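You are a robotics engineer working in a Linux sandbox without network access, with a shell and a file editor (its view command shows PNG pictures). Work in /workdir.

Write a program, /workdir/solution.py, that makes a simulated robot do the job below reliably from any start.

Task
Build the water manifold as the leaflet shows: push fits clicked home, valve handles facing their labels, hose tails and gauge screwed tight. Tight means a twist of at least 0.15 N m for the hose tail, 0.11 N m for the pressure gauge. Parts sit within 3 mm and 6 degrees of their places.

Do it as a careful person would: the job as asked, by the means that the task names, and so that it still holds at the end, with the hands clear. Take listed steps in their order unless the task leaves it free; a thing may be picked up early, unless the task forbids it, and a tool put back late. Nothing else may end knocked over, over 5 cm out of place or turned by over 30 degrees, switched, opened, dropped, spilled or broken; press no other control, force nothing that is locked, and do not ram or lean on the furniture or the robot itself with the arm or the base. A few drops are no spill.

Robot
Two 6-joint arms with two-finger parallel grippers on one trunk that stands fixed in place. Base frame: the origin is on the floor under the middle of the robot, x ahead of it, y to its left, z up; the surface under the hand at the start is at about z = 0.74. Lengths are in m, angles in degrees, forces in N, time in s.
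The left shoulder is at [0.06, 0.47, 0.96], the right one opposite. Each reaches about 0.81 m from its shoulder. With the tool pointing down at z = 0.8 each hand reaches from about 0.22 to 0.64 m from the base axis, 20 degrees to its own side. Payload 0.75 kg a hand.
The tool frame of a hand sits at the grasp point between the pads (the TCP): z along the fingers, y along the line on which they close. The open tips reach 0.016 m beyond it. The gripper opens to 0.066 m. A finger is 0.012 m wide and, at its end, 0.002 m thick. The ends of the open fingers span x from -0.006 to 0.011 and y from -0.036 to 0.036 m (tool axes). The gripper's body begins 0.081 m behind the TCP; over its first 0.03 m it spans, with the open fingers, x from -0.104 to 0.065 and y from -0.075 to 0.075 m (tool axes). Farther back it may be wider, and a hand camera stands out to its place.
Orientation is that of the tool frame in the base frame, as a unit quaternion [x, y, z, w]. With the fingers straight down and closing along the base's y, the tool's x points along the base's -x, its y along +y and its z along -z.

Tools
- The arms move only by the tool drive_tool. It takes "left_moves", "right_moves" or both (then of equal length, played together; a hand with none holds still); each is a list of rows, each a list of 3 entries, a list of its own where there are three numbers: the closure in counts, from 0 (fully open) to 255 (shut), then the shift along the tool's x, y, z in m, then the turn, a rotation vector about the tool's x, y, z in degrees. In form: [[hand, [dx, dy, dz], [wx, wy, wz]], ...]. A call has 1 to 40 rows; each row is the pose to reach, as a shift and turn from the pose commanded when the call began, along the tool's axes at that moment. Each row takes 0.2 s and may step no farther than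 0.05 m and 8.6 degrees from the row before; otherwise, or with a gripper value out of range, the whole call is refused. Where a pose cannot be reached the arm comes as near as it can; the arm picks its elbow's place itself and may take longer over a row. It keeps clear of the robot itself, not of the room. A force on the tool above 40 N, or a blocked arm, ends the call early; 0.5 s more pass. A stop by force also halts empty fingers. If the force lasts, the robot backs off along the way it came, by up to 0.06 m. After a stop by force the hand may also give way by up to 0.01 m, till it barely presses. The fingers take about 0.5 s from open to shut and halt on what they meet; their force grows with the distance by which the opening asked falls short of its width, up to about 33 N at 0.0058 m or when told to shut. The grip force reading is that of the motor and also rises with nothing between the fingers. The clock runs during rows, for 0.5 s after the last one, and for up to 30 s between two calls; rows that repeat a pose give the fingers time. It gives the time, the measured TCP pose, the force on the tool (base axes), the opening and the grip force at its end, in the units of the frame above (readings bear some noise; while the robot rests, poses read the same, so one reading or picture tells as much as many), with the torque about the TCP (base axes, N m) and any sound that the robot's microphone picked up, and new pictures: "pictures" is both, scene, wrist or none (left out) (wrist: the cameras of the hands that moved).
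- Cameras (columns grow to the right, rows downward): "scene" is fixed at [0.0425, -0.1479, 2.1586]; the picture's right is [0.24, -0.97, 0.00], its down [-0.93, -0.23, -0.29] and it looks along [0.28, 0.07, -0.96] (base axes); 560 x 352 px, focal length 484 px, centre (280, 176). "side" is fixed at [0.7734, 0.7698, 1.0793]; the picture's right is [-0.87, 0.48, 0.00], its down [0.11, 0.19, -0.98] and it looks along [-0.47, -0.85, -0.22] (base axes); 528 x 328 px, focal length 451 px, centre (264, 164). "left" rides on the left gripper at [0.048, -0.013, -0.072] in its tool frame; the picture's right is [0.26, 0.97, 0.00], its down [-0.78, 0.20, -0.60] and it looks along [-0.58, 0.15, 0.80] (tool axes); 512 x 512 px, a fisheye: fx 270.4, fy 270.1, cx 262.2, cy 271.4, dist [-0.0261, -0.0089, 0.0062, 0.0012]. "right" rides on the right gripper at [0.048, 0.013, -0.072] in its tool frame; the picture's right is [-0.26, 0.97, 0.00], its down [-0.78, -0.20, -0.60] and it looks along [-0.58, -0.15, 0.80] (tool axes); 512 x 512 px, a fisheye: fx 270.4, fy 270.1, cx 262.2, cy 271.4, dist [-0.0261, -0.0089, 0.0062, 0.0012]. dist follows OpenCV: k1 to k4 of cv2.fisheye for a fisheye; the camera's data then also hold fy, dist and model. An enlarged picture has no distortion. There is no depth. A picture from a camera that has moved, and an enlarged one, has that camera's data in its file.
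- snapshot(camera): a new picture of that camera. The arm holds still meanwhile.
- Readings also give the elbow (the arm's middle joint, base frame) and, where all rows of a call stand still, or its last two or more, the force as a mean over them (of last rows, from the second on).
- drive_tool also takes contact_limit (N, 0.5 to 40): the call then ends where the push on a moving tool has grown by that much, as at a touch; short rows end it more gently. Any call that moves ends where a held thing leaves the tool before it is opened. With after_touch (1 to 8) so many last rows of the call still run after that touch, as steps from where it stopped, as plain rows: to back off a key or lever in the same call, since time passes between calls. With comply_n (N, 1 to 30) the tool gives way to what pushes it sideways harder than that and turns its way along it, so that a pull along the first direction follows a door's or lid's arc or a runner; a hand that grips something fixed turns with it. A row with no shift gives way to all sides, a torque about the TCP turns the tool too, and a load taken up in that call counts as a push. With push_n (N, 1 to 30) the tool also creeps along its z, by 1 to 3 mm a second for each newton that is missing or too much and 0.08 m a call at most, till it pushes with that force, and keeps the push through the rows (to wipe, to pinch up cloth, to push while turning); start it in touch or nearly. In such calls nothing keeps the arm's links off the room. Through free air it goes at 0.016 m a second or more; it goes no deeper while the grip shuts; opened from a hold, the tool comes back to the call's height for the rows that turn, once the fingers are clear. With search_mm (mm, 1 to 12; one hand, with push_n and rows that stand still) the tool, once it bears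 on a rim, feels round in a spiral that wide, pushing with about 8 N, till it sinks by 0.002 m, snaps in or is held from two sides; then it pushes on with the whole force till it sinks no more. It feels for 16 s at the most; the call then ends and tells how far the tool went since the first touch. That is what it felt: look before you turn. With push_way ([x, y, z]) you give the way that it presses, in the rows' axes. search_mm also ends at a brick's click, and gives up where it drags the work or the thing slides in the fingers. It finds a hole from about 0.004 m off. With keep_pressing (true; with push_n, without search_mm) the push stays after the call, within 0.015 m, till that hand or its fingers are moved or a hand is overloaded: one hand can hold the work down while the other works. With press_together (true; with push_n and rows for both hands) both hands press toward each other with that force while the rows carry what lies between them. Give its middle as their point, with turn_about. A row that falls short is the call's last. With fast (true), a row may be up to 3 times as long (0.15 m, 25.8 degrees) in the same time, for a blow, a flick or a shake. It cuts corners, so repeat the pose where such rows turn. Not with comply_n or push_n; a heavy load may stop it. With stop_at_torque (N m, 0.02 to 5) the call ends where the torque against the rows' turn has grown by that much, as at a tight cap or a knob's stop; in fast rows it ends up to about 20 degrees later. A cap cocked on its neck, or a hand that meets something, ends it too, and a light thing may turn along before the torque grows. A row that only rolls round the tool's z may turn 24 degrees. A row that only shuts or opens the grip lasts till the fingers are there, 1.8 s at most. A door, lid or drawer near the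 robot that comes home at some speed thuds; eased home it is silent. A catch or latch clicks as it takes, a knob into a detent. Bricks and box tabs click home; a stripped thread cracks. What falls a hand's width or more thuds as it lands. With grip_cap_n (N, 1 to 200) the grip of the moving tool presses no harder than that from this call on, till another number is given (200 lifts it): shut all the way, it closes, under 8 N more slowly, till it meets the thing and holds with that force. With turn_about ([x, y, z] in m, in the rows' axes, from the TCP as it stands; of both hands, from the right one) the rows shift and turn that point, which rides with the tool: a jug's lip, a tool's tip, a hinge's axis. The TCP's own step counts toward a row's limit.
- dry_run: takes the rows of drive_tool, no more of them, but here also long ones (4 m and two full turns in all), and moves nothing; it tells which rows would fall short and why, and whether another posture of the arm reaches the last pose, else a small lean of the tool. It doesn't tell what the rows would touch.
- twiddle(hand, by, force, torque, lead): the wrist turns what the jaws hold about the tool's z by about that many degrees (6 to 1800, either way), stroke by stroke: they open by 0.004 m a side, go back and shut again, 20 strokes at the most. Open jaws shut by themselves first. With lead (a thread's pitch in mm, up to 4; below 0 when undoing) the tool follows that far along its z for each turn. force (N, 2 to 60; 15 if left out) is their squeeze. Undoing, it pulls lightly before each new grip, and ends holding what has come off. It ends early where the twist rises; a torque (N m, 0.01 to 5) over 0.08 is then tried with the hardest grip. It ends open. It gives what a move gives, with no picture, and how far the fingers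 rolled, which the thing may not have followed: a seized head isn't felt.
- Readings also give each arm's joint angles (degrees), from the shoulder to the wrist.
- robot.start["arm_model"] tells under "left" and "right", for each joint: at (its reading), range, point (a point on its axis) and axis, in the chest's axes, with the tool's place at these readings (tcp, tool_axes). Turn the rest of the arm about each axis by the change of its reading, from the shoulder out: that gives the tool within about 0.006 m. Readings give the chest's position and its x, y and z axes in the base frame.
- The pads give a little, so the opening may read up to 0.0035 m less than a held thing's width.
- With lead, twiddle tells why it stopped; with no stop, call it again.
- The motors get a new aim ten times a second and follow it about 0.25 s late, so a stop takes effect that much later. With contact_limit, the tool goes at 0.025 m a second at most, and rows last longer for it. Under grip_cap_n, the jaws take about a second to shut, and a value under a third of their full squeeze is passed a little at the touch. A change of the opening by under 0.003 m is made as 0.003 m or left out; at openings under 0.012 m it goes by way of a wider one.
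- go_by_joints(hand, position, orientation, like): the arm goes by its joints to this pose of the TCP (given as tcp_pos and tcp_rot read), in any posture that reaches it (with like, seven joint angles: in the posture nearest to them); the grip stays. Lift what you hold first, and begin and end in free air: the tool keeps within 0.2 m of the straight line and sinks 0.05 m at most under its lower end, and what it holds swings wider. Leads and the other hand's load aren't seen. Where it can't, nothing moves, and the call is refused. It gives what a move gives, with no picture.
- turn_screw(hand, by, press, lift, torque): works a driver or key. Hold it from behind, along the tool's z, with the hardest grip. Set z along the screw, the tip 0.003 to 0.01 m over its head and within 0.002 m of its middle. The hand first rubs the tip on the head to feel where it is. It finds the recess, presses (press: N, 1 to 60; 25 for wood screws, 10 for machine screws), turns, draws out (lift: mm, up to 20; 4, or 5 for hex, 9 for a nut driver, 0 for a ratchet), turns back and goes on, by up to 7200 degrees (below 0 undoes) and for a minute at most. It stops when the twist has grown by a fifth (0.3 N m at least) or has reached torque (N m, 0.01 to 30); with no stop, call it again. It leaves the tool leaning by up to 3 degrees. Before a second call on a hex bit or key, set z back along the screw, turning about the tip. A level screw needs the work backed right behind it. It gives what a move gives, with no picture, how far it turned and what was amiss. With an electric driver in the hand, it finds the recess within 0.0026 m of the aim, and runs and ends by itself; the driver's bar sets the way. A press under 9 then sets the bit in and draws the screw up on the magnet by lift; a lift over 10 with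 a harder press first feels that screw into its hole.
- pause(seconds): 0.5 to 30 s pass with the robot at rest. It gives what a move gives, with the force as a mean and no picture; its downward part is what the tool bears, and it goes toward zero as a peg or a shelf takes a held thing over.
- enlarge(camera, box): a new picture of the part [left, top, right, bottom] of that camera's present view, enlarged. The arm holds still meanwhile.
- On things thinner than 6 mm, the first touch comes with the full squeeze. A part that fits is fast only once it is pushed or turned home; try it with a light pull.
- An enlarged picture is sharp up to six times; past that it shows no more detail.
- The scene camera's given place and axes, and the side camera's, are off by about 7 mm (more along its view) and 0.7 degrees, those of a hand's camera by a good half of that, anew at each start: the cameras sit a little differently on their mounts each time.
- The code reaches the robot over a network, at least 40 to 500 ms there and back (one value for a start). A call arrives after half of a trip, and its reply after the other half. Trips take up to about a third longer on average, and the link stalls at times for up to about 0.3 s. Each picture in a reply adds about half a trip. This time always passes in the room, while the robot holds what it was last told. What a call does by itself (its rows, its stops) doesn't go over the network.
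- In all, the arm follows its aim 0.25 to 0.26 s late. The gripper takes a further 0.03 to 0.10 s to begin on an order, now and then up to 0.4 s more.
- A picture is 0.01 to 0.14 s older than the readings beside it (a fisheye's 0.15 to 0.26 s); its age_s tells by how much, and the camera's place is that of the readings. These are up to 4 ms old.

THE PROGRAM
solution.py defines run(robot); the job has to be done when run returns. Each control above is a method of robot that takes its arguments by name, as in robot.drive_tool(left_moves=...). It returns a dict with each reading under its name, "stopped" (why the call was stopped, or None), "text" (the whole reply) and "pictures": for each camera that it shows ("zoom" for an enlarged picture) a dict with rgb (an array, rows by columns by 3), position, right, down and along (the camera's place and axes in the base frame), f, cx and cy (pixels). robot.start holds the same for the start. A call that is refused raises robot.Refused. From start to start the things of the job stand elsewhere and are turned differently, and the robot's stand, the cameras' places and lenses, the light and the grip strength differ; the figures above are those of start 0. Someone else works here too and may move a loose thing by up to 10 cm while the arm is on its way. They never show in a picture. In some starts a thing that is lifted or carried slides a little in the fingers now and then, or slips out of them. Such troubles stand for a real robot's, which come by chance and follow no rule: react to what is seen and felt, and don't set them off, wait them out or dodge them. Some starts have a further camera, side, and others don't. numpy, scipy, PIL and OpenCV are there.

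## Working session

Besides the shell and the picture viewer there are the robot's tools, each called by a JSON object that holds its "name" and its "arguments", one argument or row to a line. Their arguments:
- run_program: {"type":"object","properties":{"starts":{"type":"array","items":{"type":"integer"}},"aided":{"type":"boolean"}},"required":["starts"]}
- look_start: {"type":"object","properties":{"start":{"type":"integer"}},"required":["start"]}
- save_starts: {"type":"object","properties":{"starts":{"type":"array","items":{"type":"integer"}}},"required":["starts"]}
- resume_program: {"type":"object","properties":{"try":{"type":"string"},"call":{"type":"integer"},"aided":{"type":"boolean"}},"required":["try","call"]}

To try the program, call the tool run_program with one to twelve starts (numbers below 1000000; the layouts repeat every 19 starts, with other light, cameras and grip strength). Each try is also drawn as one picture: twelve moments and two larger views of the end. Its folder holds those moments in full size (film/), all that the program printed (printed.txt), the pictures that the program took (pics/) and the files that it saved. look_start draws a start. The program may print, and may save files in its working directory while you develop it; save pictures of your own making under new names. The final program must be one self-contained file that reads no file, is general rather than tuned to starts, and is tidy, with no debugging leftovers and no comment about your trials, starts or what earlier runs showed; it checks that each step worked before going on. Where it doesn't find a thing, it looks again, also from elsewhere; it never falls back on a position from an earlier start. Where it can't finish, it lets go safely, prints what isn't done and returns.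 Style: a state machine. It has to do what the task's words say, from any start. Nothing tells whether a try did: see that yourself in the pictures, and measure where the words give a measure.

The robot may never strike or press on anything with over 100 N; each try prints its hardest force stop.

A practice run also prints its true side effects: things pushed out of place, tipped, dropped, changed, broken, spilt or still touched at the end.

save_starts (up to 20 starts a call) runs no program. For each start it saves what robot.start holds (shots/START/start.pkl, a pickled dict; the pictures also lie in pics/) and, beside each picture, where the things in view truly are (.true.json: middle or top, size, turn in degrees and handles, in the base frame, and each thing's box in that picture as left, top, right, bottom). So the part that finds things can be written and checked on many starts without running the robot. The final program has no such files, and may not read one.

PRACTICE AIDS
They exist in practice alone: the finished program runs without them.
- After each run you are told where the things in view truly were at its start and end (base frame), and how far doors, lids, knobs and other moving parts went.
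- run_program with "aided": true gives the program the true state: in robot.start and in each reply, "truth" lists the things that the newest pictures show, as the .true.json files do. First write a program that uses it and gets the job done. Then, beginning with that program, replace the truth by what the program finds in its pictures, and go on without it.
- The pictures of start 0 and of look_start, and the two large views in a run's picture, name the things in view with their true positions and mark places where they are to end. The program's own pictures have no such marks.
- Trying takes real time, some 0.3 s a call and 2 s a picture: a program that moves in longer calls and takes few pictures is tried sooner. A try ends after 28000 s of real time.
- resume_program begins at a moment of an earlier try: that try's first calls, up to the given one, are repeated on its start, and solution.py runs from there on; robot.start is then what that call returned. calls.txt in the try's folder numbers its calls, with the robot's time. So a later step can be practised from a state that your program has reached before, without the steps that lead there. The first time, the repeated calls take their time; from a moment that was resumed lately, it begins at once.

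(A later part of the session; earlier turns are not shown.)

{"name": "run_program", "arguments": {
  "starts": [8019,8021,8022,8025,8027,8029,8031,8032,8034,8035,8026,8036]
}}

```text
start 8019: the program ran to its end; ended at 1861 s after 1205 calls; force stops 0; side effects: none; picture: runs/043_start8019/film.png
truly, at the start (base frame, m): strainer washer middle [0.433, -0.122, 0.761], turned 92.0 degrees; strainer washer middle [0.389, -0.156, 0.761], turned -169.0 degrees; strainer washer middle [0.467, -0.354, 0.761], turned -105.0 degrees; short riser pipe middle [0.649, 0.407, 0.764], turned 91.0 degrees; red valve middle [0.566, 0.437, 0.756], turned 80.0 degrees; hose tail middle [0.324, 0.192, 0.759], turned 127.0 degrees; medium riser pipe middle [0.616, 0.349, 0.765], turned 92.0 degrees; blue valve middle [0.654, 0.216, 0.768], turned 66.0 degrees; hose tail middle [0.621, 0.103, 0.767], turned -86.0 degrees; long riser pipe middle [0.387, 0.163, 0.765], turned -128.0 degrees; yellow valve middle [0.415, 0.366, 0.768], turned -126.0 degrees; hose tail middle [0.364, -0.012, 0.767], turned -10.0 degrees; gauge adaptor middle [0.631, -0.204, 0.769], turned -153.0 degrees; pressure gauge middle [0.554, -0.365, 0.77], turned -170.0 degrees; manifold pipe middle [0.515, 0.01, 0.786], turned -90.0 degrees; manifold work board middle [0.495, 0.01, 0.752], turned -90.0 degrees
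truly, at the end (base frame, m): strainer washer middle [0.526, 0.137, 0.901], turned 111.0 degrees; strainer washer middle [0.527, -0.032, 0.936], turned 19.0 degrees; strainer washer middle [0.528, 0.053, 0.918], turned 177.0 degrees; short riser pipe middle [0.527, 0.138, 0.829], turned -166.0 degrees; red valve middle [0.519, 0.138, 0.87], turned -90.0 degrees; hose tail middle [0.527, 0.053, 0.934], turned 110.0 degrees; medium riser pipe middle [0.527, 0.053, 0.838], turned -148.0 degrees; blue valve middle [0.519, 0.053, 0.888], turned -90.0 degrees; hose tail middle [0.527, 0.138, 0.917], turned 66.0 degrees; long riser pipe middle [0.527, -0.032, 0.847], turned 144.0 degrees; yellow valve middle [0.519, -0.032, 0.905], turned -88.0 degrees; hose tail middle [0.527, -0.032, 0.952], turned 107.0 degrees; gauge adaptor middle [0.527, -0.117, 0.824], turned 156.0 degrees; pressure gauge middle [0.526, -0.116, 0.857], turned 93.0 degrees
blue valve: something is in the way of the left hand
strainer washer on the blue valve: the left arm was stopped in row 6 (left hand): the held thing left the tool; the commanded pose is now the measured one
strainer washer on the blue valve: the right arm was stopped in row 17 (right hand): the held thing left the tool; the commanded pose is now the measured one
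hose tail on the yellow valve: tight, with a twist of about 0.22 N m
hose tail on the blue valve: tight, with a twist of about 0.27 N m
hose tail on the red valve: tight, with a twist of about 0.25 N m
pressure gauge: tight, with a twist of about 0.26 N m
The manifold is built.

start 8021: the program ran to its end; ended at 2042 s after 1051 calls; force stops 0; side effects: none; picture: runs/043_start8021/film.png
truly, at the start (base frame, m): strainer washer middle [0.423, -0.005, 0.761], turned 86.0 degrees; strainer washer middle [0.38, -0.211, 0.761], turned 147.0 degrees; strainer washer middle [0.381, -0.265, 0.761], turned 145.0 degrees; short riser pipe middle [0.552, 0.406, 0.765], turned -85.0 degrees; red valve middle [0.346, 0.393, 0.768], turned 85.0 degrees; hose tail middle [0.327, 0.295, 0.759], turned -100.0 degrees; medium riser pipe middle [0.504, 0.414, 0.788], turned 40.0 degrees; blue valve middle [0.391, 0.504, 0.768], turned -25.0 degrees; hose tail middle [0.323, -0.048, 0.762], turned 167.0 degrees; long riser pipe middle [0.529, 0.484, 0.764], turned -26.0 degrees; yellow valve middle [0.425, 0.4, 0.771], turned -107.0 degrees; hose tail middle [0.351, 0.057, 0.767], turned -133.0 degrees; gauge adaptor middle [0.37, -0.147, 0.769], turned 22.0 degrees; pressure gauge middle [0.524, -0.264, 0.77], turned -89.0 degrees; manifold pipe middle [0.515, 0.11, 0.786], turned -90.0 degrees; manifold work board middle [0.495, 0.11, 0.752], turned -90.0 degrees
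truly, at the end (base frame, m): strainer washer middle [0.526, 0.238, 0.901], turned 62.0 degrees; strainer washer middle [0.526, 0.069, 0.936], turned 92.0 degrees; strainer washer middle [0.526, 0.153, 0.918], turned 159.0 degrees; short riser pipe middle [0.526, 0.238, 0.829], turned -171.0 degrees; red valve middle [0.518, 0.238, 0.871], turned -90.0 degrees; hose tail middle [0.526, 0.153, 0.934], turned -176.0 degrees; medium riser pipe middle [0.526, 0.153, 0.838], turned 158.0 degrees; blue valve middle [0.518, 0.153, 0.887], turned -90.0 degrees; hose tail middle [0.526, 0.237, 0.917], turned 90.0 degrees; long riser pipe middle [0.526, 0.068, 0.847], turned 175.0 degrees; yellow valve middle [0.518, 0.068, 0.905], turned -90.0 degrees; hose tail middle [0.526, 0.068, 0.952], turned 176.0 degrees; gauge adaptor middle [0.526, -0.017, 0.824], turned -109.0 degrees; pressure gauge middle [0.525, -0.016, 0.857], turned -176.0 degrees
hose tail on the yellow valve: tight, with a twist of about 0.20 N m
hose tail on the blue valve: the hose tail is not where it was seen
hose tail on the blue valve: tight, with a twist of about 0.18 N m
hose tail on the red valve: tight, with a twist of about 0.21 N m
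pressure gauge: tight, with a twist of about 0.21 N m
The manifold is built.

start 8022: the program ran to its end; ended at 1761 s after 1103 calls; force stops 0; side effects: none; picture: runs/043_start8022/film.png
truly, at the start (base frame, m): strainer washer middle [0.466, -0.378, 0.761], turned -83.0 degrees; strainer washer middle [0.613, -0.156, 0.761], turned -31.0 degrees; strainer washer middle [0.541, -0.212, 0.762], turned 64.0 degrees; short riser pipe middle [0.512, 0.458, 0.753], turned -64.0 degrees; red valve middle [0.677, 0.3, 0.763], turned -1.0 degrees; hose tail middle [0.427, 0.117, 0.767], turned 20.0 degrees; medium riser pipe middle [0.346, 0.209, 0.765], turned 163.0 degrees; blue valve middle [0.633, 0.436, 0.756], turned 89.0 degrees; hose tail middle [0.374, -0.064, 0.767], turned -120.0 degrees; long riser pipe middle [0.402, 0.275, 0.764], turned -59.0 degrees; yellow valve middle [0.629, 0.136, 0.768], turned 82.0 degrees; hose tail middle [0.378, -0.318, 0.767], turned -5.0 degrees; gauge adaptor middle [0.413, -0.19, 0.769], turned 165.0 degrees; pressure gauge middle [0.543, -0.366, 0.772], turned -180.0 degrees; manifold pipe middle [0.515, 0.01, 0.786], turned -90.0 degrees; manifold work board middle [0.495, 0.01, 0.752], turned -90.0 degrees
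truly, at the end (base frame, m): strainer washer middle [0.527, 0.139, 0.901], turned 147.0 degrees; strainer washer middle [0.527, 0.053, 0.918], turned -64.0 degrees; strainer washer middle [0.526, -0.032, 0.936], turned 3.0 degrees; short riser pipe middle [0.527, 0.138, 0.829], turned 10.0 degrees; red valve middle [0.519, 0.138, 0.87], turned -90.0 degrees; hose tail middle [0.527, 0.054, 0.934], turned -158.0 degrees; medium riser pipe middle [0.527, 0.053, 0.838], turned 180.0 degrees; blue valve middle [0.519, 0.053, 0.888], turned -90.0 degrees; hose tail middle [0.526, -0.032, 0.952], turned 36.0 degrees; long riser pipe middle [0.527, -0.032, 0.847], turned -173.0 degrees; yellow valve middle [0.518, -0.032, 0.905], turned -89.0 degrees; hose tail middle [0.527, 0.138, 0.917], turned 115.0 degrees; gauge adaptor middle [0.526, -0.117, 0.824], turned 158.0 degrees; pressure gauge middle [0.525, -0.117, 0.857], turned -151.0 degrees
strainer washer on the red valve: it does not sit in its place
hose tail on the yellow valve: tight, with a twist of about 0.19 N m
hose tail on the blue valve: tight, with a twist of about 0.17 N m
hose tail on the red valve: tight, with a twist of about 0.19 N m
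pressure gauge: tight, with a twist of about 0.23 N m
The manifold is built.

start 8025: the program ran to its end; ended at 1606 s after 1037 calls; force stops 0; side effects: none; picture: runs/043_start8025/film.png
truly, at the start (base frame, m): strainer washer middle [0.423, -0.201, 0.761], turned -90.0 degrees; strainer washer middle [0.376, -0.296, 0.761], turned 140.0 degrees; strainer washer middle [0.417, -0.153, 0.761], turned -135.0 degrees; short riser pipe middle [0.582, 0.309, 0.765], turned 81.0 degrees; red valve middle [0.523, 0.422, 0.761], turned 92.0 degrees; hose tail middle [0.326, -0.171, 0.762], turned -171.0 degrees; medium riser pipe middle [0.504, 0.307, 0.765], turned -108.0 degrees; blue valve middle [0.644, 0.208, 0.768], turned -82.0 degrees; hose tail middle [0.371, 0.242, 0.767], turned 26.0 degrees; long riser pipe middle [0.378, 0.378, 0.765], turned -130.0 degrees; yellow valve middle [0.645, 0.127, 0.768], turned -8.0 degrees; hose tail middle [0.351, -0.115, 0.767], turned -11.0 degrees; gauge adaptor middle [0.474, -0.365, 0.769], turned -51.0 degrees; pressure gauge middle [0.651, -0.308, 0.77], turned 33.0 degrees; manifold pipe middle [0.515, 0.01, 0.786], turned -90.0 degrees; manifold work board middle [0.495, 0.01, 0.752], turned -90.0 degrees
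truly, at the end (base frame, m): strainer washer middle [0.527, 0.052, 0.918], turned -154.0 degrees; strainer washer middle [0.525, -0.034, 0.936], turned 52.0 degrees; strainer washer middle [0.527, 0.137, 0.901], turned -124.0 degrees; short riser pipe middle [0.527, 0.137, 0.829], turned -166.0 degrees; red valve middle [0.518, 0.137, 0.87], turned -90.0 degrees; hose tail middle [0.526, 0.137, 0.917], turned 120.0 degrees; medium riser pipe middle [0.527, 0.052, 0.838], turned -176.0 degrees; blue valve middle [0.518, 0.052, 0.888], turned -90.0 degrees; hose tail middle [0.527, 0.052, 0.934], turned 128.0 degrees; long riser pipe middle [0.527, -0.033, 0.847], turned -150.0 degrees; yellow valve middle [0.518, -0.033, 0.906], turned -93.0 degrees; hose tail middle [0.526, -0.034, 0.953], turned 88.0 degrees; gauge adaptor middle [0.526, -0.118, 0.824], turned -138.0 degrees; pressure gauge middle [0.526, -0.118, 0.856], turned 0.0 degrees
hose tail on the yellow valve: tight, with a twist of about 0.21 N m
hose tail on the blue valve: tight, with a twist of about 0.19 N m
hose tail on the red valve: tight, with a twist of about 0.21 N m
pressure gauge: tight, with a twist of about 0.22 N m
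The manifold is built.

start 8027: the program ran to its end; ended at 1727 s after 1088 calls; force stops 0; side effects: none; picture: runs/043_start8027/film.png
truly, at the start (base frame, m): strainer washer middle [0.317, -0.213, 0.761], turned 164.0 degrees; strainer washer middle [0.285, -0.122, 0.761], turned 131.0 degrees; strainer washer middle [0.338, -0.258, 0.761], turned -104.0 degrees; short riser pipe middle [0.606, 0.141, 0.764], turned 34.0 degrees; red valve middle [0.457, 0.401, 0.768], turned -149.0 degrees; hose tail middle [0.611, 0.263, 0.761], turned 5.0 degrees; medium riser pipe middle [0.638, 0.533, 0.753], turned -119.0 degrees; blue valve middle [0.308, 0.229, 0.768], turned 3.0 degrees; hose tail middle [0.352, -0.127, 0.767], turned -100.0 degrees; long riser pipe middle [0.35, 0.313, 0.765], turned 158.0 degrees; yellow valve middle [0.311, 0.157, 0.768], turned 108.0 degrees; hose tail middle [0.314, -0.025, 0.767], turned 2.0 degrees; gauge adaptor middle [0.374, -0.368, 0.757], turned -90.0 degrees; pressure gauge middle [0.471, -0.416, 0.758], turned -146.0 degrees; manifold pipe middle [0.465, 0.06, 0.786], turned -90.0 degrees; manifold work board middle [0.445, 0.06, 0.752], turned -90.0 degrees
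truly, at the end (base frame, m): strainer washer middle [0.476, 0.104, 0.918], turned 87.0 degrees; strainer washer middle [0.476, 0.188, 0.901], turned 123.0 degrees; strainer washer middle [0.478, 0.019, 0.936], turned -151.0 degrees; short riser pipe middle [0.477, 0.188, 0.829], turned 60.0 degrees; red valve middle [0.469, 0.188, 0.87], turned -90.0 degrees; hose tail middle [0.477, 0.188, 0.917], turned 129.0 degrees; medium riser pipe middle [0.477, 0.103, 0.838], turned -106.0 degrees; blue valve middle [0.468, 0.103, 0.887], turned -90.0 degrees; hose tail middle [0.477, 0.103, 0.934], turned 40.0 degrees; long riser pipe middle [0.477, 0.018, 0.847], turned -161.0 degrees; yellow valve middle [0.468, 0.018, 0.906], turned -90.0 degrees; hose tail middle [0.477, 0.019, 0.952], turned 146.0 degrees; gauge adaptor middle [0.476, -0.067, 0.824], turned -58.0 degrees; pressure gauge middle [0.475, -0.067, 0.857], turned 175.0 degrees
hose tail on the yellow valve: tight, with a twist of about 0.16 N m
hose tail on the blue valve: the hose tail is not seen in the hand
hose tail on the blue valve: tight, with a twist of about 0.19 N m
hose tail on the red valve: tight, with a twist of about 0.21 N m
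pressure gauge: the right arm was stopped in row 5 (right hand): the held thing left the tool; the commanded pose is now the measured one
pressure gauge: the pressure gauge is not where it was seen
pressure gauge: tight, with a twist of about 0.24 N m
The manifold is built.

start 8029: the program ran to its end; ended at 1776 s after 952 calls; force stops 0; side effects: none; picture: runs/043_start8029/film.png
truly, at the start (base frame, m): strainer washer middle [0.352, -0.374, 0.761], turned -90.0 degrees; strainer washer middle [0.394, -0.331, 0.762], turned -1.0 degrees; strainer washer middle [0.298, -0.179, 0.761], turned -21.0 degrees; short riser pipe middle [0.34, 0.445, 0.753], turned -97.0 degrees; red valve middle [0.589, 0.27, 0.768], turned 115.0 degrees; hose tail middle [0.377, 0.268, 0.767], turned 33.0 degrees; medium riser pipe middle [0.439, 0.349, 0.764], turned 178.0 degrees; blue valve middle [0.562, 0.133, 0.77], turned -113.0 degrees; hose tail middle [0.342, 0.023, 0.767], turned 62.0 degrees; long riser pipe middle [0.363, 0.106, 0.765], turned 175.0 degrees; yellow valve middle [0.569, 0.022, 0.768], turned 178.0 degrees; hose tail middle [0.257, -0.125, 0.755], turned -155.0 degrees; gauge adaptor middle [0.561, -0.209, 0.769], turned -112.0 degrees; pressure gauge middle [0.443, -0.418, 0.77], turned 15.0 degrees; manifold pipe middle [0.465, -0.04, 0.786], turned -90.0 degrees; manifold work board middle [0.445, -0.04, 0.752], turned -90.0 degrees
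truly, at the end (base frame, m): strainer washer middle [0.478, -0.083, 0.936], turned -89.0 degrees; strainer washer middle [0.478, 0.003, 0.918], turned 111.0 degrees; strainer washer middle [0.478, 0.087, 0.901], turned -22.0 degrees; short riser pipe middle [0.478, 0.088, 0.829], turned 86.0 degrees; red valve middle [0.47, 0.088, 0.87], turned -90.0 degrees; hose tail middle [0.478, 0.003, 0.934], turned 152.0 degrees; medium riser pipe middle [0.478, 0.003, 0.838], turned -165.0 degrees; blue valve middle [0.47, 0.003, 0.887], turned -90.0 degrees; hose tail middle [0.477, -0.083, 0.952], turned 120.0 degrees; long riser pipe middle [0.478, -0.082, 0.847], turned -162.0 degrees; yellow valve middle [0.469, -0.083, 0.905], turned -89.0 degrees; hose tail middle [0.478, 0.088, 0.917], turned 142.0 degrees; gauge adaptor middle [0.478, -0.168, 0.824], turned -92.0 degrees; pressure gauge middle [0.478, -0.168, 0.856], turned 13.0 degrees
hose tail on the yellow valve: tight, with a twist of about 0.18 N m
hose tail on the blue valve: tight, with a twist of about 0.18 N m
hose tail on the red valve: tight, with a twist of about 0.25 N m
pressure gauge: tight, with a twist of about 0.26 N m
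The manifold is built.

start 8031: the program ran to its end; ended at 1926 s after 1197 calls; force stops 0; side effects: none; picture: runs/043_start8031/film.png
truly, at the start (base frame, m): strainer washer middle [0.411, -0.163, 0.761], turned -179.0 degrees; strainer washer middle [0.398, -0.351, 0.761], turned 53.0 degrees; strainer washer middle [0.669, -0.157, 0.751], turned -106.0 degrees; short riser pipe middle [0.342, -0.017, 0.764], turned -107.0 degrees; red valve middle [0.588, 0.404, 0.768], turned 151.0 degrees; hose tail middle [0.699, 0.186, 0.755], turned -101.0 degrees; medium riser pipe middle [0.347, 0.086, 0.764], turned -84.0 degrees; blue valve middle [0.483, 0.402, 0.768], turned 156.0 degrees; hose tail middle [0.368, 0.122, 0.767], turned -105.0 degrees; long riser pipe middle [0.398, 0.217, 0.765], turned 18.0 degrees; yellow valve middle [0.427, 0.29, 0.772], turned 116.0 degrees; hose tail middle [0.596, -0.196, 0.767], turned -143.0 degrees; gauge adaptor middle [0.337, -0.141, 0.768], turned 9.0 degrees; pressure gauge middle [0.505, -0.386, 0.77], turned -42.0 degrees; manifold pipe middle [0.515, 0.01, 0.786], turned -90.0 degrees; manifold work board middle [0.495, 0.01, 0.752], turned -90.0 degrees
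truly, at the end (base frame, m): strainer washer middle [0.526, 0.138, 0.901], turned -157.0 degrees; strainer washer middle [0.527, 0.053, 0.918], turned -38.0 degrees; strainer washer middle [0.526, -0.033, 0.936], turned -83.0 degrees; short riser pipe middle [0.526, 0.137, 0.829], turned -170.0 degrees; red valve middle [0.518, 0.137, 0.87], turned -90.0 degrees; hose tail middle [0.526, 0.137, 0.917], turned -125.0 degrees; medium riser pipe middle [0.526, 0.052, 0.838], turned -166.0 degrees; blue valve middle [0.518, 0.052, 0.887], turned -90.0 degrees; hose tail middle [0.526, 0.052, 0.934], turned 95.0 degrees; long riser pipe middle [0.526, -0.033, 0.847], turned -135.0 degrees; yellow valve middle [0.518, -0.032, 0.905], turned -93.0 degrees; hose tail middle [0.526, -0.033, 0.952], turned 113.0 degrees; gauge adaptor middle [0.526, -0.118, 0.824], turned -93.0 degrees; pressure gauge middle [0.525, -0.118, 0.857], turned -164.0 degrees
hose tail on the yellow valve: tight, with a twist of about 0.20 N m
hose tail on the blue valve: tight, with a twist of about 0.19 N m
hose tail on the red valve: tight, with a twist of about 0.21 N m
pressure gauge: tight, with a twist of about 0.21 N m
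The manifold is built.

start 8032: the program ran to its end; ended at 2339 s after 1338 calls; force stops 0; side effects: none; picture: runs/043_start8032/film.png
truly, at the start (base frame, m): strainer washer middle [0.413, -0.17, 0.761], turned -146.0 degrees; strainer washer middle [0.349, -0.124, 0.761], turned -4.0 degrees; strainer washer middle [0.334, -0.188, 0.761], turned 63.0 degrees; short riser pipe middle [0.621, 0.21, 0.764], turned -41.0 degrees; red valve middle [0.605, 0.334, 0.768], turned 106.0 degrees; hose tail middle [0.661, 0.089, 0.761], turned 38.0 degrees; medium riser pipe middle [0.436, 0.177, 0.765], turned 12.0 degrees; blue valve middle [0.344, 0.324, 0.768], turned -54.0 degrees; hose tail middle [0.326, 0.255, 0.759], turned 171.0 degrees; long riser pipe middle [0.44, 0.402, 0.764], turned 32.0 degrees; yellow valve middle [0.517, 0.362, 0.768], turned 95.0 degrees; hose tail middle [0.388, -0.272, 0.767], turned -84.0 degrees; gauge adaptor middle [0.398, -0.445, 0.757], turned 44.0 degrees; pressure gauge middle [0.522, -0.385, 0.77], turned -76.0 degrees; manifold pipe middle [0.515, 0.01, 0.786], turned -90.0 degrees; manifold work board middle [0.495, 0.01, 0.752], turned -90.0 degrees
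truly, at the end (base frame, m): strainer washer middle [0.527, 0.051, 0.918], turned -84.0 degrees; strainer washer middle [0.527, 0.136, 0.901], turned -9.0 degrees; strainer washer middle [0.527, -0.034, 0.936], turned 4.0 degrees; short riser pipe middle [0.527, 0.137, 0.829], turned 165.0 degrees; red valve middle [0.519, 0.137, 0.87], turned -90.0 degrees; hose tail middle [0.527, -0.034, 0.952], turned 132.0 degrees; medium riser pipe middle [0.527, 0.052, 0.838], turned 130.0 degrees; blue valve middle [0.519, 0.052, 0.887], turned -90.0 degrees; hose tail middle [0.527, 0.051, 0.934], turned 154.0 degrees; long riser pipe middle [0.527, -0.033, 0.847], turned -176.0 degrees; yellow valve middle [0.519, -0.034, 0.906], turned -89.0 degrees; hose tail middle [0.527, 0.137, 0.917], turned 91.0 degrees; gauge adaptor middle [0.527, -0.118, 0.824], turned -72.0 degrees; pressure gauge middle [0.527, -0.118, 0.856], turned -146.0 degrees
yellow valve: the left arm was stopped in row 5 (left hand): the held thing left the tool; the commanded pose is now the measured one
hose tail on the yellow valve: tight, with a twist of about 0.22 N m
hose tail on the blue valve: tight, with a twist of about 0.19 N m
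hose tail on the red valve: tight, with a twist of about 0.18 N m
pressure gauge: the right arm was stopped in row 5 (right hand): the held thing left the tool; the commanded pose is now the measured one
pressure gauge: tight, with a twist of about 0.27 N m
The manifold is built.

start 8034: the program ran to its end; ended at 1894 s after 1102 calls; force stops 0; side effects: none; picture: runs/043_start8034/film.png
truly, at the start (base frame, m): strainer washer middle [0.348, -0.167, 0.761], turned -145.0 degrees; strainer washer middle [0.327, -0.069, 0.761], turned 35.0 degrees; strainer washer middle [0.571, -0.115, 0.761], turned 51.0 degrees; short riser pipe middle [0.371, 0.289, 0.764], turned 1.0 degrees; red valve middle [0.623, 0.34, 0.764], turned -52.0 degrees; hose tail middle [0.36, 0.533, 0.755], turned -42.0 degrees; medium riser pipe middle [0.466, 0.349, 0.765], turned -81.0 degrees; blue valve middle [0.58, 0.232, 0.768], turned 76.0 degrees; hose tail middle [0.276, -0.009, 0.762], turned -165.0 degrees; long riser pipe middle [0.323, 0.302, 0.765], turned -46.0 degrees; yellow valve middle [0.604, 0.143, 0.767], turned -19.0 degrees; hose tail middle [0.327, 0.052, 0.767], turned -88.0 degrees; gauge adaptor middle [0.35, -0.335, 0.769], turned -56.0 degrees; pressure gauge middle [0.475, -0.229, 0.771], turned 43.0 degrees; manifold pipe middle [0.465, 0.06, 0.786], turned -90.0 degrees; manifold work board middle [0.445, 0.06, 0.752], turned -90.0 degrees
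truly, at the end (base frame, m): strainer washer middle [0.476, 0.018, 0.936], turned 144.0 degrees; strainer washer middle [0.477, 0.189, 0.901], turned 34.0 degrees; strainer washer middle [0.477, 0.103, 0.918], turned 18.0 degrees; short riser pipe middle [0.477, 0.188, 0.829], turned -140.0 degrees; red valve middle [0.469, 0.188, 0.87], turned -91.0 degrees; hose tail middle [0.476, 0.103, 0.934], turned 82.0 degrees; medium riser pipe middle [0.477, 0.103, 0.838], turned 136.0 degrees; blue valve middle [0.468, 0.103, 0.887], turned -89.0 degrees; hose tail middle [0.477, 0.188, 0.917], turned 115.0 degrees; long riser pipe middle [0.477, 0.018, 0.847], turned 134.0 degrees; yellow valve middle [0.468, 0.018, 0.905], turned -90.0 degrees; hose tail middle [0.476, 0.018, 0.952], turned 133.0 degrees; gauge adaptor middle [0.476, -0.067, 0.824], turned 147.0 degrees; pressure gauge middle [0.476, -0.066, 0.857], turned 49.0 degrees
hose tail on the yellow valve: tight, with a twist of about 0.20 N m
hose tail on the blue valve: tight, with a twist of about 0.20 N m
hose tail on the red valve: the left arm was stopped in row 1 (left hand): the held thing left the tool; the commanded pose is now the measured one
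hose tail on the red valve: tight, with a twist of about 0.23 N m
pressure gauge: tight, with a twist of about 0.28 N m
The manifold is built.

start 8035: the program ran to its end; ended at 1583 s after 995 calls; force stops 0; side effects: none; picture: runs/043_start8035/film.png
truly, at the start (base frame, m): strainer washer middle [0.393, -0.289, 0.761], turned 130.0 degrees; strainer washer middle [0.502, -0.21, 0.762], turned -55.0 degrees; strainer washer middle [0.415, -0.355, 0.761], turned -172.0 degrees; short riser pipe middle [0.419, 0.015, 0.765], turned -86.0 degrees; red valve middle [0.346, 0.285, 0.768], turned -81.0 degrees; hose tail middle [0.305, -0.189, 0.755], turned -164.0 degrees; medium riser pipe middle [0.65, 0.217, 0.765], turned -13.0 degrees; blue valve middle [0.379, 0.139, 0.768], turned 61.0 degrees; hose tail middle [0.411, -0.119, 0.767], turned 33.0 degrees; long riser pipe middle [0.646, 0.161, 0.764], turned 82.0 degrees; yellow valve middle [0.319, 0.211, 0.761], turned -180.0 degrees; hose tail middle [0.375, -0.055, 0.767], turned 12.0 degrees; gauge adaptor middle [0.642, -0.224, 0.769], turned 172.0 degrees; pressure gauge middle [0.523, -0.366, 0.77], turned 169.0 degrees; manifold pipe middle [0.515, 0.01, 0.786], turned -90.0 degrees; manifold work board middle [0.495, 0.01, 0.752], turned -90.0 degrees
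truly, at the end (base frame, m): strainer washer middle [0.526, 0.052, 0.918], turned 78.0 degrees; strainer washer middle [0.525, -0.033, 0.936], turned -145.0 degrees; strainer washer middle [0.527, 0.137, 0.901], turned -153.0 degrees; short riser pipe middle [0.527, 0.137, 0.829], turned -122.0 degrees; red valve middle [0.518, 0.137, 0.87], turned -90.0 degrees; hose tail middle [0.527, 0.137, 0.917], turned -132.0 degrees; medium riser pipe middle [0.527, 0.052, 0.838], turned -162.0 degrees; blue valve middle [0.518, 0.052, 0.887], turned -90.0 degrees; hose tail middle [0.526, -0.033, 0.952], turned 143.0 degrees; long riser pipe middle [0.527, -0.033, 0.847], turned 166.0 degrees; yellow valve middle [0.518, -0.033, 0.905], turned -90.0 degrees; hose tail middle [0.527, 0.052, 0.934], turned 163.0 degrees; gauge adaptor middle [0.526, -0.118, 0.824], turned 161.0 degrees; pressure gauge middle [0.525, -0.118, 0.857], turned 75.0 degrees
strainer washer on the red valve: the right arm was stopped in row 10 (right hand): the held thing left the tool; the commanded pose is now the measured one
hose tail on the yellow valve: tight, with a twist of about 0.21 N m
hose tail on the blue valve: tight, with a twist of about 0.19 N m
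hose tail on the red valve: tight, with a twist of about 0.18 N m
pressure gauge: tight, with a twist of about 0.23 N m
The manifold is built.

start 8026: the program ran to its end; ended at 1006 s after 705 calls; force stops 0; side effects: none; picture: runs/043_start8026/film.png
truly, at the start (base frame, m): strainer washer middle [0.572, -0.154, 0.761], turned -112.0 degrees; strainer washer middle [0.29, -0.2, 0.761], turned 153.0 degrees; strainer washer middle [0.271, -0.12, 0.75], turned -146.0 degrees; short riser pipe middle [0.605, 0.258, 0.764], turned -32.0 degrees; red valve middle [0.328, 0.19, 0.768], turned 10.0 degrees; hose tail middle [0.288, 0.06, 0.767], turned -101.0 degrees; medium riser pipe middle [0.577, 0.093, 0.765], turned -47.0 degrees; blue valve middle [0.318, 0.319, 0.768], turned -22.0 degrees; hose tail middle [0.29, -0.038, 0.767], turned 169.0 degrees; long riser pipe middle [0.632, 0.176, 0.76], turned -149.0 degrees; yellow valve middle [0.473, 0.422, 0.761], turned 102.0 degrees; hose tail middle [0.358, -0.288, 0.767], turned 44.0 degrees; gauge adaptor middle [0.358, -0.193, 0.769], turned 105.0 degrees; pressure gauge middle [0.573, -0.305, 0.77], turned 109.0 degrees; manifold pipe middle [0.465, 0.01, 0.786], turned -90.0 degrees; manifold work board middle [0.445, 0.01, 0.752], turned -90.0 degrees
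truly, at the end (base frame, m): strainer washer middle [0.478, 0.053, 0.918], turned 155.0 degrees; strainer washer middle [0.478, 0.138, 0.901], turned 34.0 degrees; strainer washer middle [0.479, 0.053, 0.933], turned 44.0 degrees; short riser pipe middle [0.478, 0.138, 0.829], turned 95.0 degrees; red valve middle [0.469, 0.138, 0.87], turned -87.0 degrees; hose tail middle [0.431, 0.358, 0.767], turned -21.0 degrees; medium riser pipe middle [0.478, 0.053, 0.838], turned -146.0 degrees; blue valve middle [0.469, 0.053, 0.887], turned -89.0 degrees; hose tail middle [0.516, 0.35, 0.767], turned 129.0 degrees; long riser pipe middle [0.478, -0.032, 0.847], turned -42.0 degrees; yellow valve middle [0.469, -0.032, 0.905], turned -89.0 degrees; hose tail middle [0.325, 0.014, 0.767], turned 94.0 degrees; gauge adaptor middle [0.478, -0.117, 0.824], turned -105.0 degrees; pressure gauge middle [0.573, -0.305, 0.77], turned 109.0 degrees
strainer washer on the blue valve: it does not sit in its place
strainer washer on the blue valve: the left arm was stopped in row 5 (left hand): the held thing left the tool; the commanded pose is now the measured one
strainer washer on the yellow valve: there is no way to take it
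strainer washer on the yellow valve: the strainer washer is not where it was seen
strainer washer on the yellow valve: the strainer washer is not where it was seen
strainer washer on the yellow valve: the strainer washer is not where it was seen
strainer washer on the yellow valve: there is no way to take it
strainer washer on the yellow valve: the strainer washer is not where it was seen
strainer washer on the yellow valve: there is no way to take it
strainer washer on the yellow valve: the strainer washer is not where it was seen
strainer washer on the yellow valve: there is no way to take it
strainer washer on the yellow valve: there is no way to take it
strainer washer on the yellow valve: there is no way to take it
strainer washer on the yellow valve: there is no way to take it
Not done: strainer washer on the yellow valve, hose tail on the yellow valve, hose tail on the blue valve, hose tail on the red valve, pressure gauge

start 8036: the program ran to its end; ended at 2049 s after 1082 calls; force stops 0; side effects: none; picture: runs/043_start8036/film.png
truly, at the start (base frame, m): strainer washer middle [0.367, -0.284, 0.761], turned 28.0 degrees; strainer washer middle [0.321, -0.18, 0.75], turned 136.0 degrees; strainer washer middle [0.377, -0.218, 0.761], turned 33.0 degrees; short riser pipe middle [0.62, 0.351, 0.765], turned 29.0 degrees; red valve middle [0.356, 0.348, 0.768], turned -22.0 degrees; hose tail middle [0.537, 0.379, 0.767], turned -42.0 degrees; medium riser pipe middle [0.472, 0.366, 0.765], turned 1.0 degrees; blue valve middle [0.65, 0.148, 0.768], turned -48.0 degrees; hose tail middle [0.402, 0.165, 0.767], turned -179.0 degrees; long riser pipe middle [0.336, 0.136, 0.764], turned 54.0 degrees; yellow valve middle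 [0.643, 0.264, 0.772], turned 33.0 degrees; hose tail middle [0.375, -0.033, 0.767], turned -45.0 degrees; gauge adaptor middle [0.388, -0.133, 0.769], turned -169.0 degrees; pressure gauge middle [0.539, -0.354, 0.77], turned -179.0 degrees; manifold pipe middle [0.515, 0.01, 0.786], turned -90.0 degrees; manifold work board middle [0.495, 0.01, 0.752], turned -90.0 degrees
truly, at the end (base frame, m): strainer washer middle [0.527, -0.032, 0.936], turned 95.0 degrees; strainer washer middle [0.527, 0.138, 0.901], turned 138.0 degrees; strainer washer middle [0.527, 0.053, 0.918], turned 81.0 degrees; short riser pipe middle [0.527, 0.138, 0.829], turned -178.0 degrees; red valve middle [0.519, 0.138, 0.87], turned -90.0 degrees; hose tail middle [0.527, 0.138, 0.917], turned 108.0 degrees; medium riser pipe middle [0.527, 0.053, 0.838], turned 137.0 degrees; blue valve middle [0.518, 0.053, 0.887], turned -90.0 degrees; hose tail middle [0.526, 0.053, 0.934], turned 139.0 degrees; long riser pipe middle [0.527, -0.032, 0.847], turned -160.0 degrees; yellow valve middle [0.518, -0.032, 0.905], turned -89.0 degrees; hose tail middle [0.527, -0.032, 0.952], turned 172.0 degrees; gauge adaptor middle [0.526, -0.117, 0.824], turned 166.0 degrees; pressure gauge middle [0.526, -0.117, 0.856], turned 77.0 degrees
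hose tail on the yellow valve: tight, with a twist of about 0.21 N m
hose tail on the blue valve: tight, with a twist of about 0.19 N m
hose tail on the red valve: tight, with a twist of about 0.20 N m
pressure gauge: tight, with a twist of about 0.22 N m
The manifold is built.
```

```bash
cd /workdir && ls runs/043_start8026/pics | wc -l && ls runs/043_start8026/pics | tr '\n' ' ' && awk '{printf "%s:%s:%s  ", $1,$2,substr($4,1,4)}' runs/043_start8026/calls.txt | fold -w 220 | sed -n 18,42p
```

```text
666
000_left.json 000_left.png 000_right.json 000_right.png 000_scene.json 000_scene.png 000_side.json 000_side.png 003_scene.json 003_scene.png 004_zoom.json 004_zoom.png 005_zoom.json 005_zoom.png 006_zoom.json 006_zoom.png 007_zoom.json 007_zoom.png 008_zoom.json 008_zoom.png 009_zoom.json 009_zoom.png 010_zoom.json 010_zoom.png 011_zoom.json 011_zoom.png 014_left.json 014_left.png 016_left.json 016_left.png 019_left.json 019_left.png 022_right.json 022_right.png 025_right.json 025_right.png 028_right.json 028_right.png 033_left.json 033_left.png 034_zoom.json 034_zoom.png 041_left.json 041_left.png 043_zoom.json 043_zoom.png 047_left.json 047_left.png 048_zoom.json 048_zoom.png 049_zoom.json 049_zoom.png 063_left.json 063_left.png 064_zoom.json 064_zoom.png 068_left.json 068_left.png 069_zoom.json 069_zoom.png 076_left.json 076_left.png 078_zoom.json 078_zoom.png 084_left.json 084_left.png 085_zoom.json 085_zoom.png 086_zoom.json 086_zoom.png 097_left.json 097_left.png 098_zoom.json 098_zoom.png 102_left.json 102_left.png 103_zoom.json 103_zoom.png 110_left.json 110_left.png 111_zoom.json 111_zoom.png 115_left.json 115_left.png 116_zoom.json 116_zoom.png 117_zoom.json 117_zoom.png 127_left.json 127_left.png 128_zoom.json 128_zoom.png 132_right.json 132_right.png 133_zoom.json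 133_zoom.png 137_right.json 137_right.png 139_zoom.json 139_zoom.png 142_right.json 142_right.png 143_zoom.json 143_zoom.png 145_zoom.json 145_zoom.png 157_right.json 157_right.png 158_zoom.json 158_zoom.png 163_left.json 163_left.png 164_zoom.json 164_zoom.png 169_left.json 169_left.png 170_zoom.json 170_zoom.png 173_left.json 173_left.png 174_zoom.json 174_zoom.png 175_zoom.json 175_zoom.png 187_left.json 187_left.png 188_zoom.json 188_zoom.png 192_left.json 192_left.png 193_zoom.json 193_zoom.png 202_left.json 202_left.png 203_zoom.json 203_zoom.png 207_left.json 207_left.png 208_zoom.json 208_zoom.png 212_left.json 212_left.png 213_zoom.json 213_zoom.png 217_left.json 217_left.png 218_zoom.json 218_zoom.png 219_zoom.json 219_zoom.png 233_left.json 233_left.png 235_zoom.json 235_zoom.png 238_left.json 238_left.png 239_zoom.json 239_zoom.png 250_left.json 250_left.png 251_zoom.json 251_zoom.png 255_left.json 255_left.png 256_zoom.json 256_zoom.png 260_left.json 260_left.png 261_zoom.json 261_zoom.png 266_left.json 266_left.png 267_zoom.json 267_zoom.png 268_zoom.json 268_zoom.png 279_left.json 279_left.png 280_zoom.json 280_zoom.png 283_right.json 283_right.png 285_zoom.json 285_zoom.png 293_right.json 293_right.png 294_zoom.json 294_zoom.png 298_right.json 298_right.png 299_zoom.json 299_zoom.png 310_right.json 310_right.png 311_zoom.json 311_zoom.png 314_right.json 314_right.png 315_zoom.json 315_zoom.png 320_right.json 320_right.png 321_zoom.json 321_zoom.png 324_right.json 324_right.png 325_zoom.json 325_zoom.png 326_zoom.json 326_zoom.png 337_right.json 337_right.png 338_zoom.json 338_zoom.png 342_right.json 342_right.png 343_zoom.json 343_zoom.png 349_right.json 349_right.png 350_zoom.json 350_zoom.png 355_right.json 355_right.png 356_zoom.json 356_zoom.png 357_zoom.json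 357_zoom.png 367_right.json 367_right.png 368_zoom.json 368_zoom.png 371_scene.json 371_scene.png 372_zoom.json 372_zoom.png 373_zoom.json 373_zoom.png 374_zoom.json 374_zoom.png 375_zoom.json 375_zoom.png 376_zoom.json 376_zoom.png 377_zoom.json 377_zoom.png 378_zoom.json 378_zoom.png 379_zoom.json 379_zoom.png 381_left.json 381_left.png 382_zoom.json 382_zoom.png 386_left.json 386_left.png 389_scene.json 389_scene.png 390_zoom.json 390_zoom.png 391_zoom.json 391_zoom.png 392_zoom.json 392_zoom.png 393_zoom.json 393_zoom.png 394_zoom.json 394_zoom.png 395_zoom.json 395_zoom.png 396_zoom.json 396_zoom.png 397_zoom.json 397_zoom.png 399_right.json 399_right.png 400_zoom.json 400_zoom.png 404_right.json 404_right.png 405_zoom.json 405_zoom.png 408_right.json 408_right.png 410_zoom.json 410_zoom.png 411_zoom.json 411_zoom.png 421_right.json 421_right.png 422_zoom.json 422_zoom.png 425_scene.json 425_scene.png 426_zoom.json 426_zoom.png 427_zoom.json 427_zoom.png 428_zoom.json 428_zoom.png 429_zoom.json 429_zoom.png 430_zoom.json 430_zoom.png 431_zoom.json 431_zoom.png 432_zoom.json 432_zoom.png 433_zoom.json 433_zoom.png 435_left.json 435_left.png 436_zoom.json 436_zoom.png 440_left.json 440_left.png 441_zoom.json 441_zoom.png 444_left.json 444_left.png 446_zoom.json 446_zoom.png 451_left.json 451_left.png 452_zoom.json 452_zoom.png 455_left.json 455_left.png 456_zoom.json 456_zoom.png 459_scene.json 459_scene.png 460_zoom.json 460_zoom.png 461_zoom.json 461_zoom.png 462_zoom.json 462_zoom.png 463_zoom.json 463_zoom.png 464_zoom.json 464_zoom.png 465_zoom.json 465_zoom.png 466_zoom.json 466_zoom.png 467_zoom.json 467_zoom.png 469_left.json 469_left.png 470_zoom.json 470_zoom.png 474_left.json 474_left.png 475_zoom.json 475_zoom.png 479_left.json 479_left.png 481_zoom.json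 481_zoom.png 486_left.json 486_left.png 487_zoom.json 487_zoom.png 490_left.json 490_left.png 491_zoom.json 491_zoom.png 494_scene.json 494_scene.png 495_zoom.json 495_zoom.png 496_zoom.json 496_zoom.png 497_zoom.json 497_zoom.png 498_zoom.json 498_zoom.png 499_zoom.json 499_zoom.png 500_zoom.json 500_zoom.png 501_zoom.json 501_zoom.png 502_zoom.json 502_zoom.png 504_right.json 504_right.png 507_left.json 507_left.png 510_right.json 510_right.png 512_right.json 512_right.png 513_zoom.json 513_zoom.png 517_right.json 517_right.png 519_zoom.json 519_zoom.png 522_right.json 522_right.png 523_zoom.json 523_zoom.png 528_right.json 528_right.png 529_zoom.json 529_zoom.png 532_right.json 532_right.png 533_zoom.json 533_zoom.png 536_scene.json 536_scene.png 537_zoom.json 537_zoom.png 538_zoom.json 538_zoom.png 539_zoom.json 539_zoom.png 540_zoom.json 540_zoom.png 541_zoom.json 541_zoom.png 542_zoom.json 542_zoom.png 543_zoom.json 543_zoom.png 544_zoom.json 544_zoom.png 546_left.json 546_left.png 549_right.json 549_right.png 552_left.json 552_left.png 555_right.json 555_right.png 558_scene.json 558_scene.png 559_zoom.json 559_zoom.png 560_zoom.json 560_zoom.png 561_zoom.json 561_zoom.png 562_zoom.json 562_zoom.png 563_zoom.json 563_zoom.png 564_zoom.json 564_zoom.png 565_zoom.json 565_zoom.png 566_zoom.json 566_zoom.png 568_right.json 568_right.png 571_left.json 571_left.png 574_right.json 574_right.png 577_left.json 577_left.png 578_zoom.json 578_zoom.png 579_zoom.json 579_zoom.png 582_scene.json 582_scene.png 583_zoom.json 583_zoom.png 584_zoom.json 584_zoom.png 585_zoom.json 585_zoom.png 586_zoom.json 586_zoom.png 587_zoom.json 587_zoom.png 588_zoom.json 588_zoom.png 589_zoom.json 589_zoom.png 590_zoom.json 590_zoom.png 592_left.json 592_left.png 595_right.json 595_right.png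 598_left.json 598_left.png 601_right.json 601_right.png 604_scene.json 604_scene.png 605_zoom.json 605_zoom.png 606_zoom.json 606_zoom.png 607_zoom.json 607_zoom.png 608_zoom.json 608_zoom.png 609_zoom.json 609_zoom.png 610_zoom.json 610_zoom.png 611_zoom.json 611_zoom.png 612_zoom.json 612_zoom.png 614_right.json 614_right.png 617_left.json 617_left.png 620_right.json 620_right.png 623_left.json 623_left.png 625_left.json 625_left.png 626_zoom.json 626_zoom.png 630_left.json 630_left.png 631_zoom.json 631_zoom.png 635_left.json 635_left.png 636_zoom.json 636_zoom.png 641_left.json 641_left.png 642_zoom.json 642_zoom.png 644_left.json 644_left.png 645_zoom.json 645_zoom.png 648_scene.json 648_scene.png 649_zoom.json 649_zoom.png 650_zoom.json 650_zoom.png 651_zoom.json 651_zoom.png 652_zoom.json 652_zoom.png 653_zoom.json 653_zoom.png 654_zoom.json 654_zoom.png 655_zoom.json 655_zoom.png 656_zoom.json 656_zoom.png 658_left.json 658_left.png 661_right.json 661_right.png 664_left.json 664_left.png 667_right.json 667_right.png 670_scene.json 670_scene.png 671_zoom.json 671_zoom.png 672_zoom.json 672_zoom.png 673_zoom.json 673_zoom.png 674_zoom.json 674_zoom.png 675_zoom.json 675_zoom.png 676_zoom.json 676_zoom.png 677_zoom.json 677_zoom.png 678_zoom.json 678_zoom.png 680_right.json 680_right.png 683_left.json 683_left.png 686_right.json 686_right.png 689_left.json 689_left.png 692_right.json 692_right.png 695_scene.json 695_scene.png 696_zoom.json 696_zoom.png 697_zoom.json 697_zoom.png 698_zoom.json 698_zoom.png 699_zoom.json 699_zoom.png 700_zoom.json 700_zoom.png 701_zoom.json 701_zoom.png 702_zoom.json 702_zoom.png 703_zoom.json 703_zoom.png 705_left.json 705_left.png 708_right.json 708_right.png 711_left.json 711_left.png 714_right.json 714_right.png 717_scene.json 717_scene.png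 718_zoom.json 718_zoom.png 719_zoom.json 719_zoom.png 720_zoom.json 720_zoom.png 721_zoom.json 721_zoom.png 722_zoom.json 722_zoom.png 723_zoom.json 723_zoom.png 724_zoom.json 724_zoom.png 725_zoom.json 725_zoom.png 727_right.json 727_right.png 730_left.json 730_left.png 733_right.json 733_right.png 736_left.json 736_left.png 739_right.json 739_right.png 742_scene.json 742_scene.png 743_zoom.json 743_zoom.png 744_zoom.json 744_zoom.png 745_zoom.json 745_zoom.png 746_zoom.json 746_zoom.png 747_zoom.json 747_zoom.png 748_zoom.json 748_zoom.png 749_zoom.json 749_zoom.png 750_zoom.json 750_zoom.png 3.5:go_b  247:375.5:go_b  248:376.5:driv  249:376.7:enla  250:377.8:driv  251:379.8:driv  252:381.4:driv  253:384.0:driv  254:384.9:driv  255:386.1:driv  256:387.0:driv  257:388.9:driv  258:389.1:enla  259:390.9:go_b  26
0:392.8:go_b  261:394.8:go_b  262:395.8:driv  263:396.0:enla  264:397.2:driv  265:399.2:driv  266:400.0:driv  267:400.8:driv  268:402.4:driv  269:404.4:driv  270:405.2:driv  271:406.3:driv  272:407.3:driv  273:409.1:driv
  274:409.2:enla  275:412.9:go_b  276:416.2:go_b  277:417.3:driv  278:417.5:enla  279:418.6:driv  280:420.6:driv  281:423.0:driv  282:424.5:driv  283:424.7:enla  284:427.5:driv  285:432.5:driv  286:433.9:driv  287:434.1:
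enla  288:434.2:enla  289:435.5:driv  290:436.2:driv  291:437.0:driv  292:437.8:driv  293:438.8:driv  294:439.6:driv  295:440.4:driv  296:441.2:driv  297:442.3:driv  298:444.1:driv  299:444.3:enla  300:446.2:go_b  301:44
7.5:go_b  302:448.9:go_b  303:449.9:driv  304:450.0:enla  305:451.2:driv  306:453.2:driv  307:454.0:driv  308:454.9:driv  309:457.2:driv  310:458.8:driv  311:459.1:enla  312:461.9:driv  313:464.4:driv  314:467.4:driv  31
5:468.8:driv  316:469.0:enla  317:469.1:enla  318:470.3:driv  319:471.1:driv  320:471.8:driv  321:472.6:driv  322:473.8:driv  323:474.5:driv  324:475.3:driv  325:476.0:driv  326:477.2:driv  327:478.9:driv  328:479.1:enla
  329:480.8:driv  330:483.1:go_b  331:483.1:snap  332:483.3:enla  333:483.4:enla  334:483.5:enla  335:483.6:enla  336:483.7:enla  337:483.8:enla  338:483.9:enla  339:484.0:enla  340:491.0:go_b  341:492.0:driv  342:492.2:
enla  343:493.4:driv  344:495.9:driv  345:498.0:driv  346:500.5:driv  347:502.1:driv  348:504.7:go_b  349:504.8:snap  350:504.9:enla  351:505.0:enla  352:505.3:enla  353:505.4:enla  354:505.5:enla  355:505.6:enla  356:50
5.7:enla  357:505.8:enla  358:512.0:go_b  359:513.1:driv  360:513.2:enla  361:514.5:driv  362:516.8:driv  363:519.2:driv  364:521.0:driv  365:521.1:enla  366:523.8:driv  367:530.2:driv  368:531.5:driv  369:531.7:enla  37
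0:531.8:enla  371:533.0:driv  372:533.8:driv  373:534.6:driv  374:535.3:driv  375:536.3:driv  376:537.1:driv  377:537.8:driv  378:538.6:driv  379:539.8:driv  380:541.5:driv  381:541.7:enla  382:543.5:driv  383:545.8:go_b
  384:545.9:snap  385:546.0:enla  386:546.1:enla  387:546.2:enla  388:546.3:enla  389:546.4:enla  390:546.5:enla  391:546.6:enla  392:546.7:enla  393:558.8:go_b  394:560.8:driv  395:560.9:enla  396:562.2:driv  397:564.2:
driv  398:565.4:driv  399:567.1:driv  400:567.3:enla  401:570.8:driv  402:574.1:driv  403:575.5:driv  404:575.7:enla  405:577.2:driv  406:578.0:driv  407:578.8:driv  408:581.2:driv  409:582.9:driv  410:583.0:enla  411:58
7.7:go_b  412:589.4:go_b  413:590.6:driv  414:590.7:enla  415:592.9:driv  416:595.5:go_b  417:595.6:snap  418:595.8:enla  419:595.8:enla  420:595.9:enla  421:596.0:enla  422:596.1:enla  423:596.2:enla  424:596.5:enla  42
5:596.6:enla  426:606.7:go_b  427:608.1:driv  428:608.3:enla  429:609.6:driv  430:611.5:driv  431:613.2:driv  432:614.9:driv  433:615.0:enla  434:618.1:driv  435:624.3:driv  436:625.8:driv  437:627.2:driv  438:627.3:enla
  439:628.9:driv  440:629.6:driv  441:630.4:driv  442:632.4:driv  443:634.2:driv  444:634.4:enla  445:637.2:go_b  446:638.0:go_b  447:639.2:driv  448:639.4:enla  449:641.5:driv  450:643.9:go_b  451:644.0:snap  452:644.1:
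enla  453:644.2:enla  454:644.3:enla  455:644.4:enla  456:644.5:enla  457:644.6:enla  458:644.7:enla  459:644.8:enla  460:648.8:go_b  461:649.8:driv  462:653.6:go_b  463:655.4:go_b  464:656.3:driv  465:659.9:go_b  466:66
1.7:go_b  467:662.6:driv  468:671.5:go_b  469:672.4:driv  470:672.6:enla  471:673.8:driv  472:675.8:driv  473:677.1:driv  474:678.9:driv  475:679.1:enla  476:683.3:driv  477:685.0:driv  478:686.4:driv  479:686.5:enla  48
0:687.8:driv  481:688.6:driv  482:689.3:driv  483:690.5:driv  484:692.3:driv  485:692.4:enla  486:695.5:go_b  487:696.5:go_b  488:697.6:driv  489:697.8:enla  490:699.1:driv  491:701.1:go_b  492:701.2:snap  493:701.4:enla
  494:701.5:enla  495:701.6:enla  496:701.7:enla  497:701.8:enla  498:701.9:enla  499:702.0:enla  500:702.1:enla  501:706.5:go_b  502:707.4:driv  503:711.4:go_b  504:713.8:go_b  505:714.7:driv  506:717.6:go_b  507:719.8:
go_b  508:720.8:driv  509:724.8:go_b  510:726.9:go_b  511:727.8:driv  512:731.3:driv  513:733.4:go_b  514:733.4:snap  515:733.6:enla  516:733.7:enla  517:733.8:enla  518:733.9:enla  519:734.0:enla  520:734.1:enla  521:73
4.2:enla  522:734.3:enla  523:738.7:go_b  524:739.6:driv  525:743.2:go_b  526:745.0:go_b  527:746.0:driv  528:749.6:go_b  529:751.4:go_b  530:752.4:driv  531:756.6:go_b  532:758.9:go_b  533:760.0:driv  534:760.2:enla  53
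5:760.8:enla  536:762.4:driv  537:764.8:go_b  538:764.8:snap  539:765.0:enla  540:765.1:enla  541:765.1:enla  542:765.2:enla  543:765.3:enla  544:765.4:enla  545:765.5:enla  546:765.6:enla  547:770.7:go_b  548:771.6:driv
  549:775.8:go_b  550:778.2:go_b  551:779.1:driv  552:782.2:go_b  553:784.4:go_b  554:785.4:driv  555:789.6:go_b  556:791.7:go_b  557:792.6:driv  558:796.2:driv  559:798.4:go_b  560:798.4:snap  561:798.7:enla  562:798.8:
enla  563:798.9:enla  564:799.0:enla  565:799.0:enla  566:799.1:enla  567:799.2:enla  568:799.3:enla  569:803.8:go_b  570:804.7:driv  571:808.3:go_b  572:810.1:go_b  573:811.1:driv  574:814.8:go_b  575:816.6:go_b  576:81
7.5:driv  577:821.6:go_b  578:823.3:go_b  579:824.3:driv  580:831.5:go_b  581:832.6:driv  582:832.8:enla  583:834.0:driv  584:836.0:driv  585:837.1:driv  586:838.9:driv  587:839.0:enla  588:841.0:driv  589:843.4:driv  59
```

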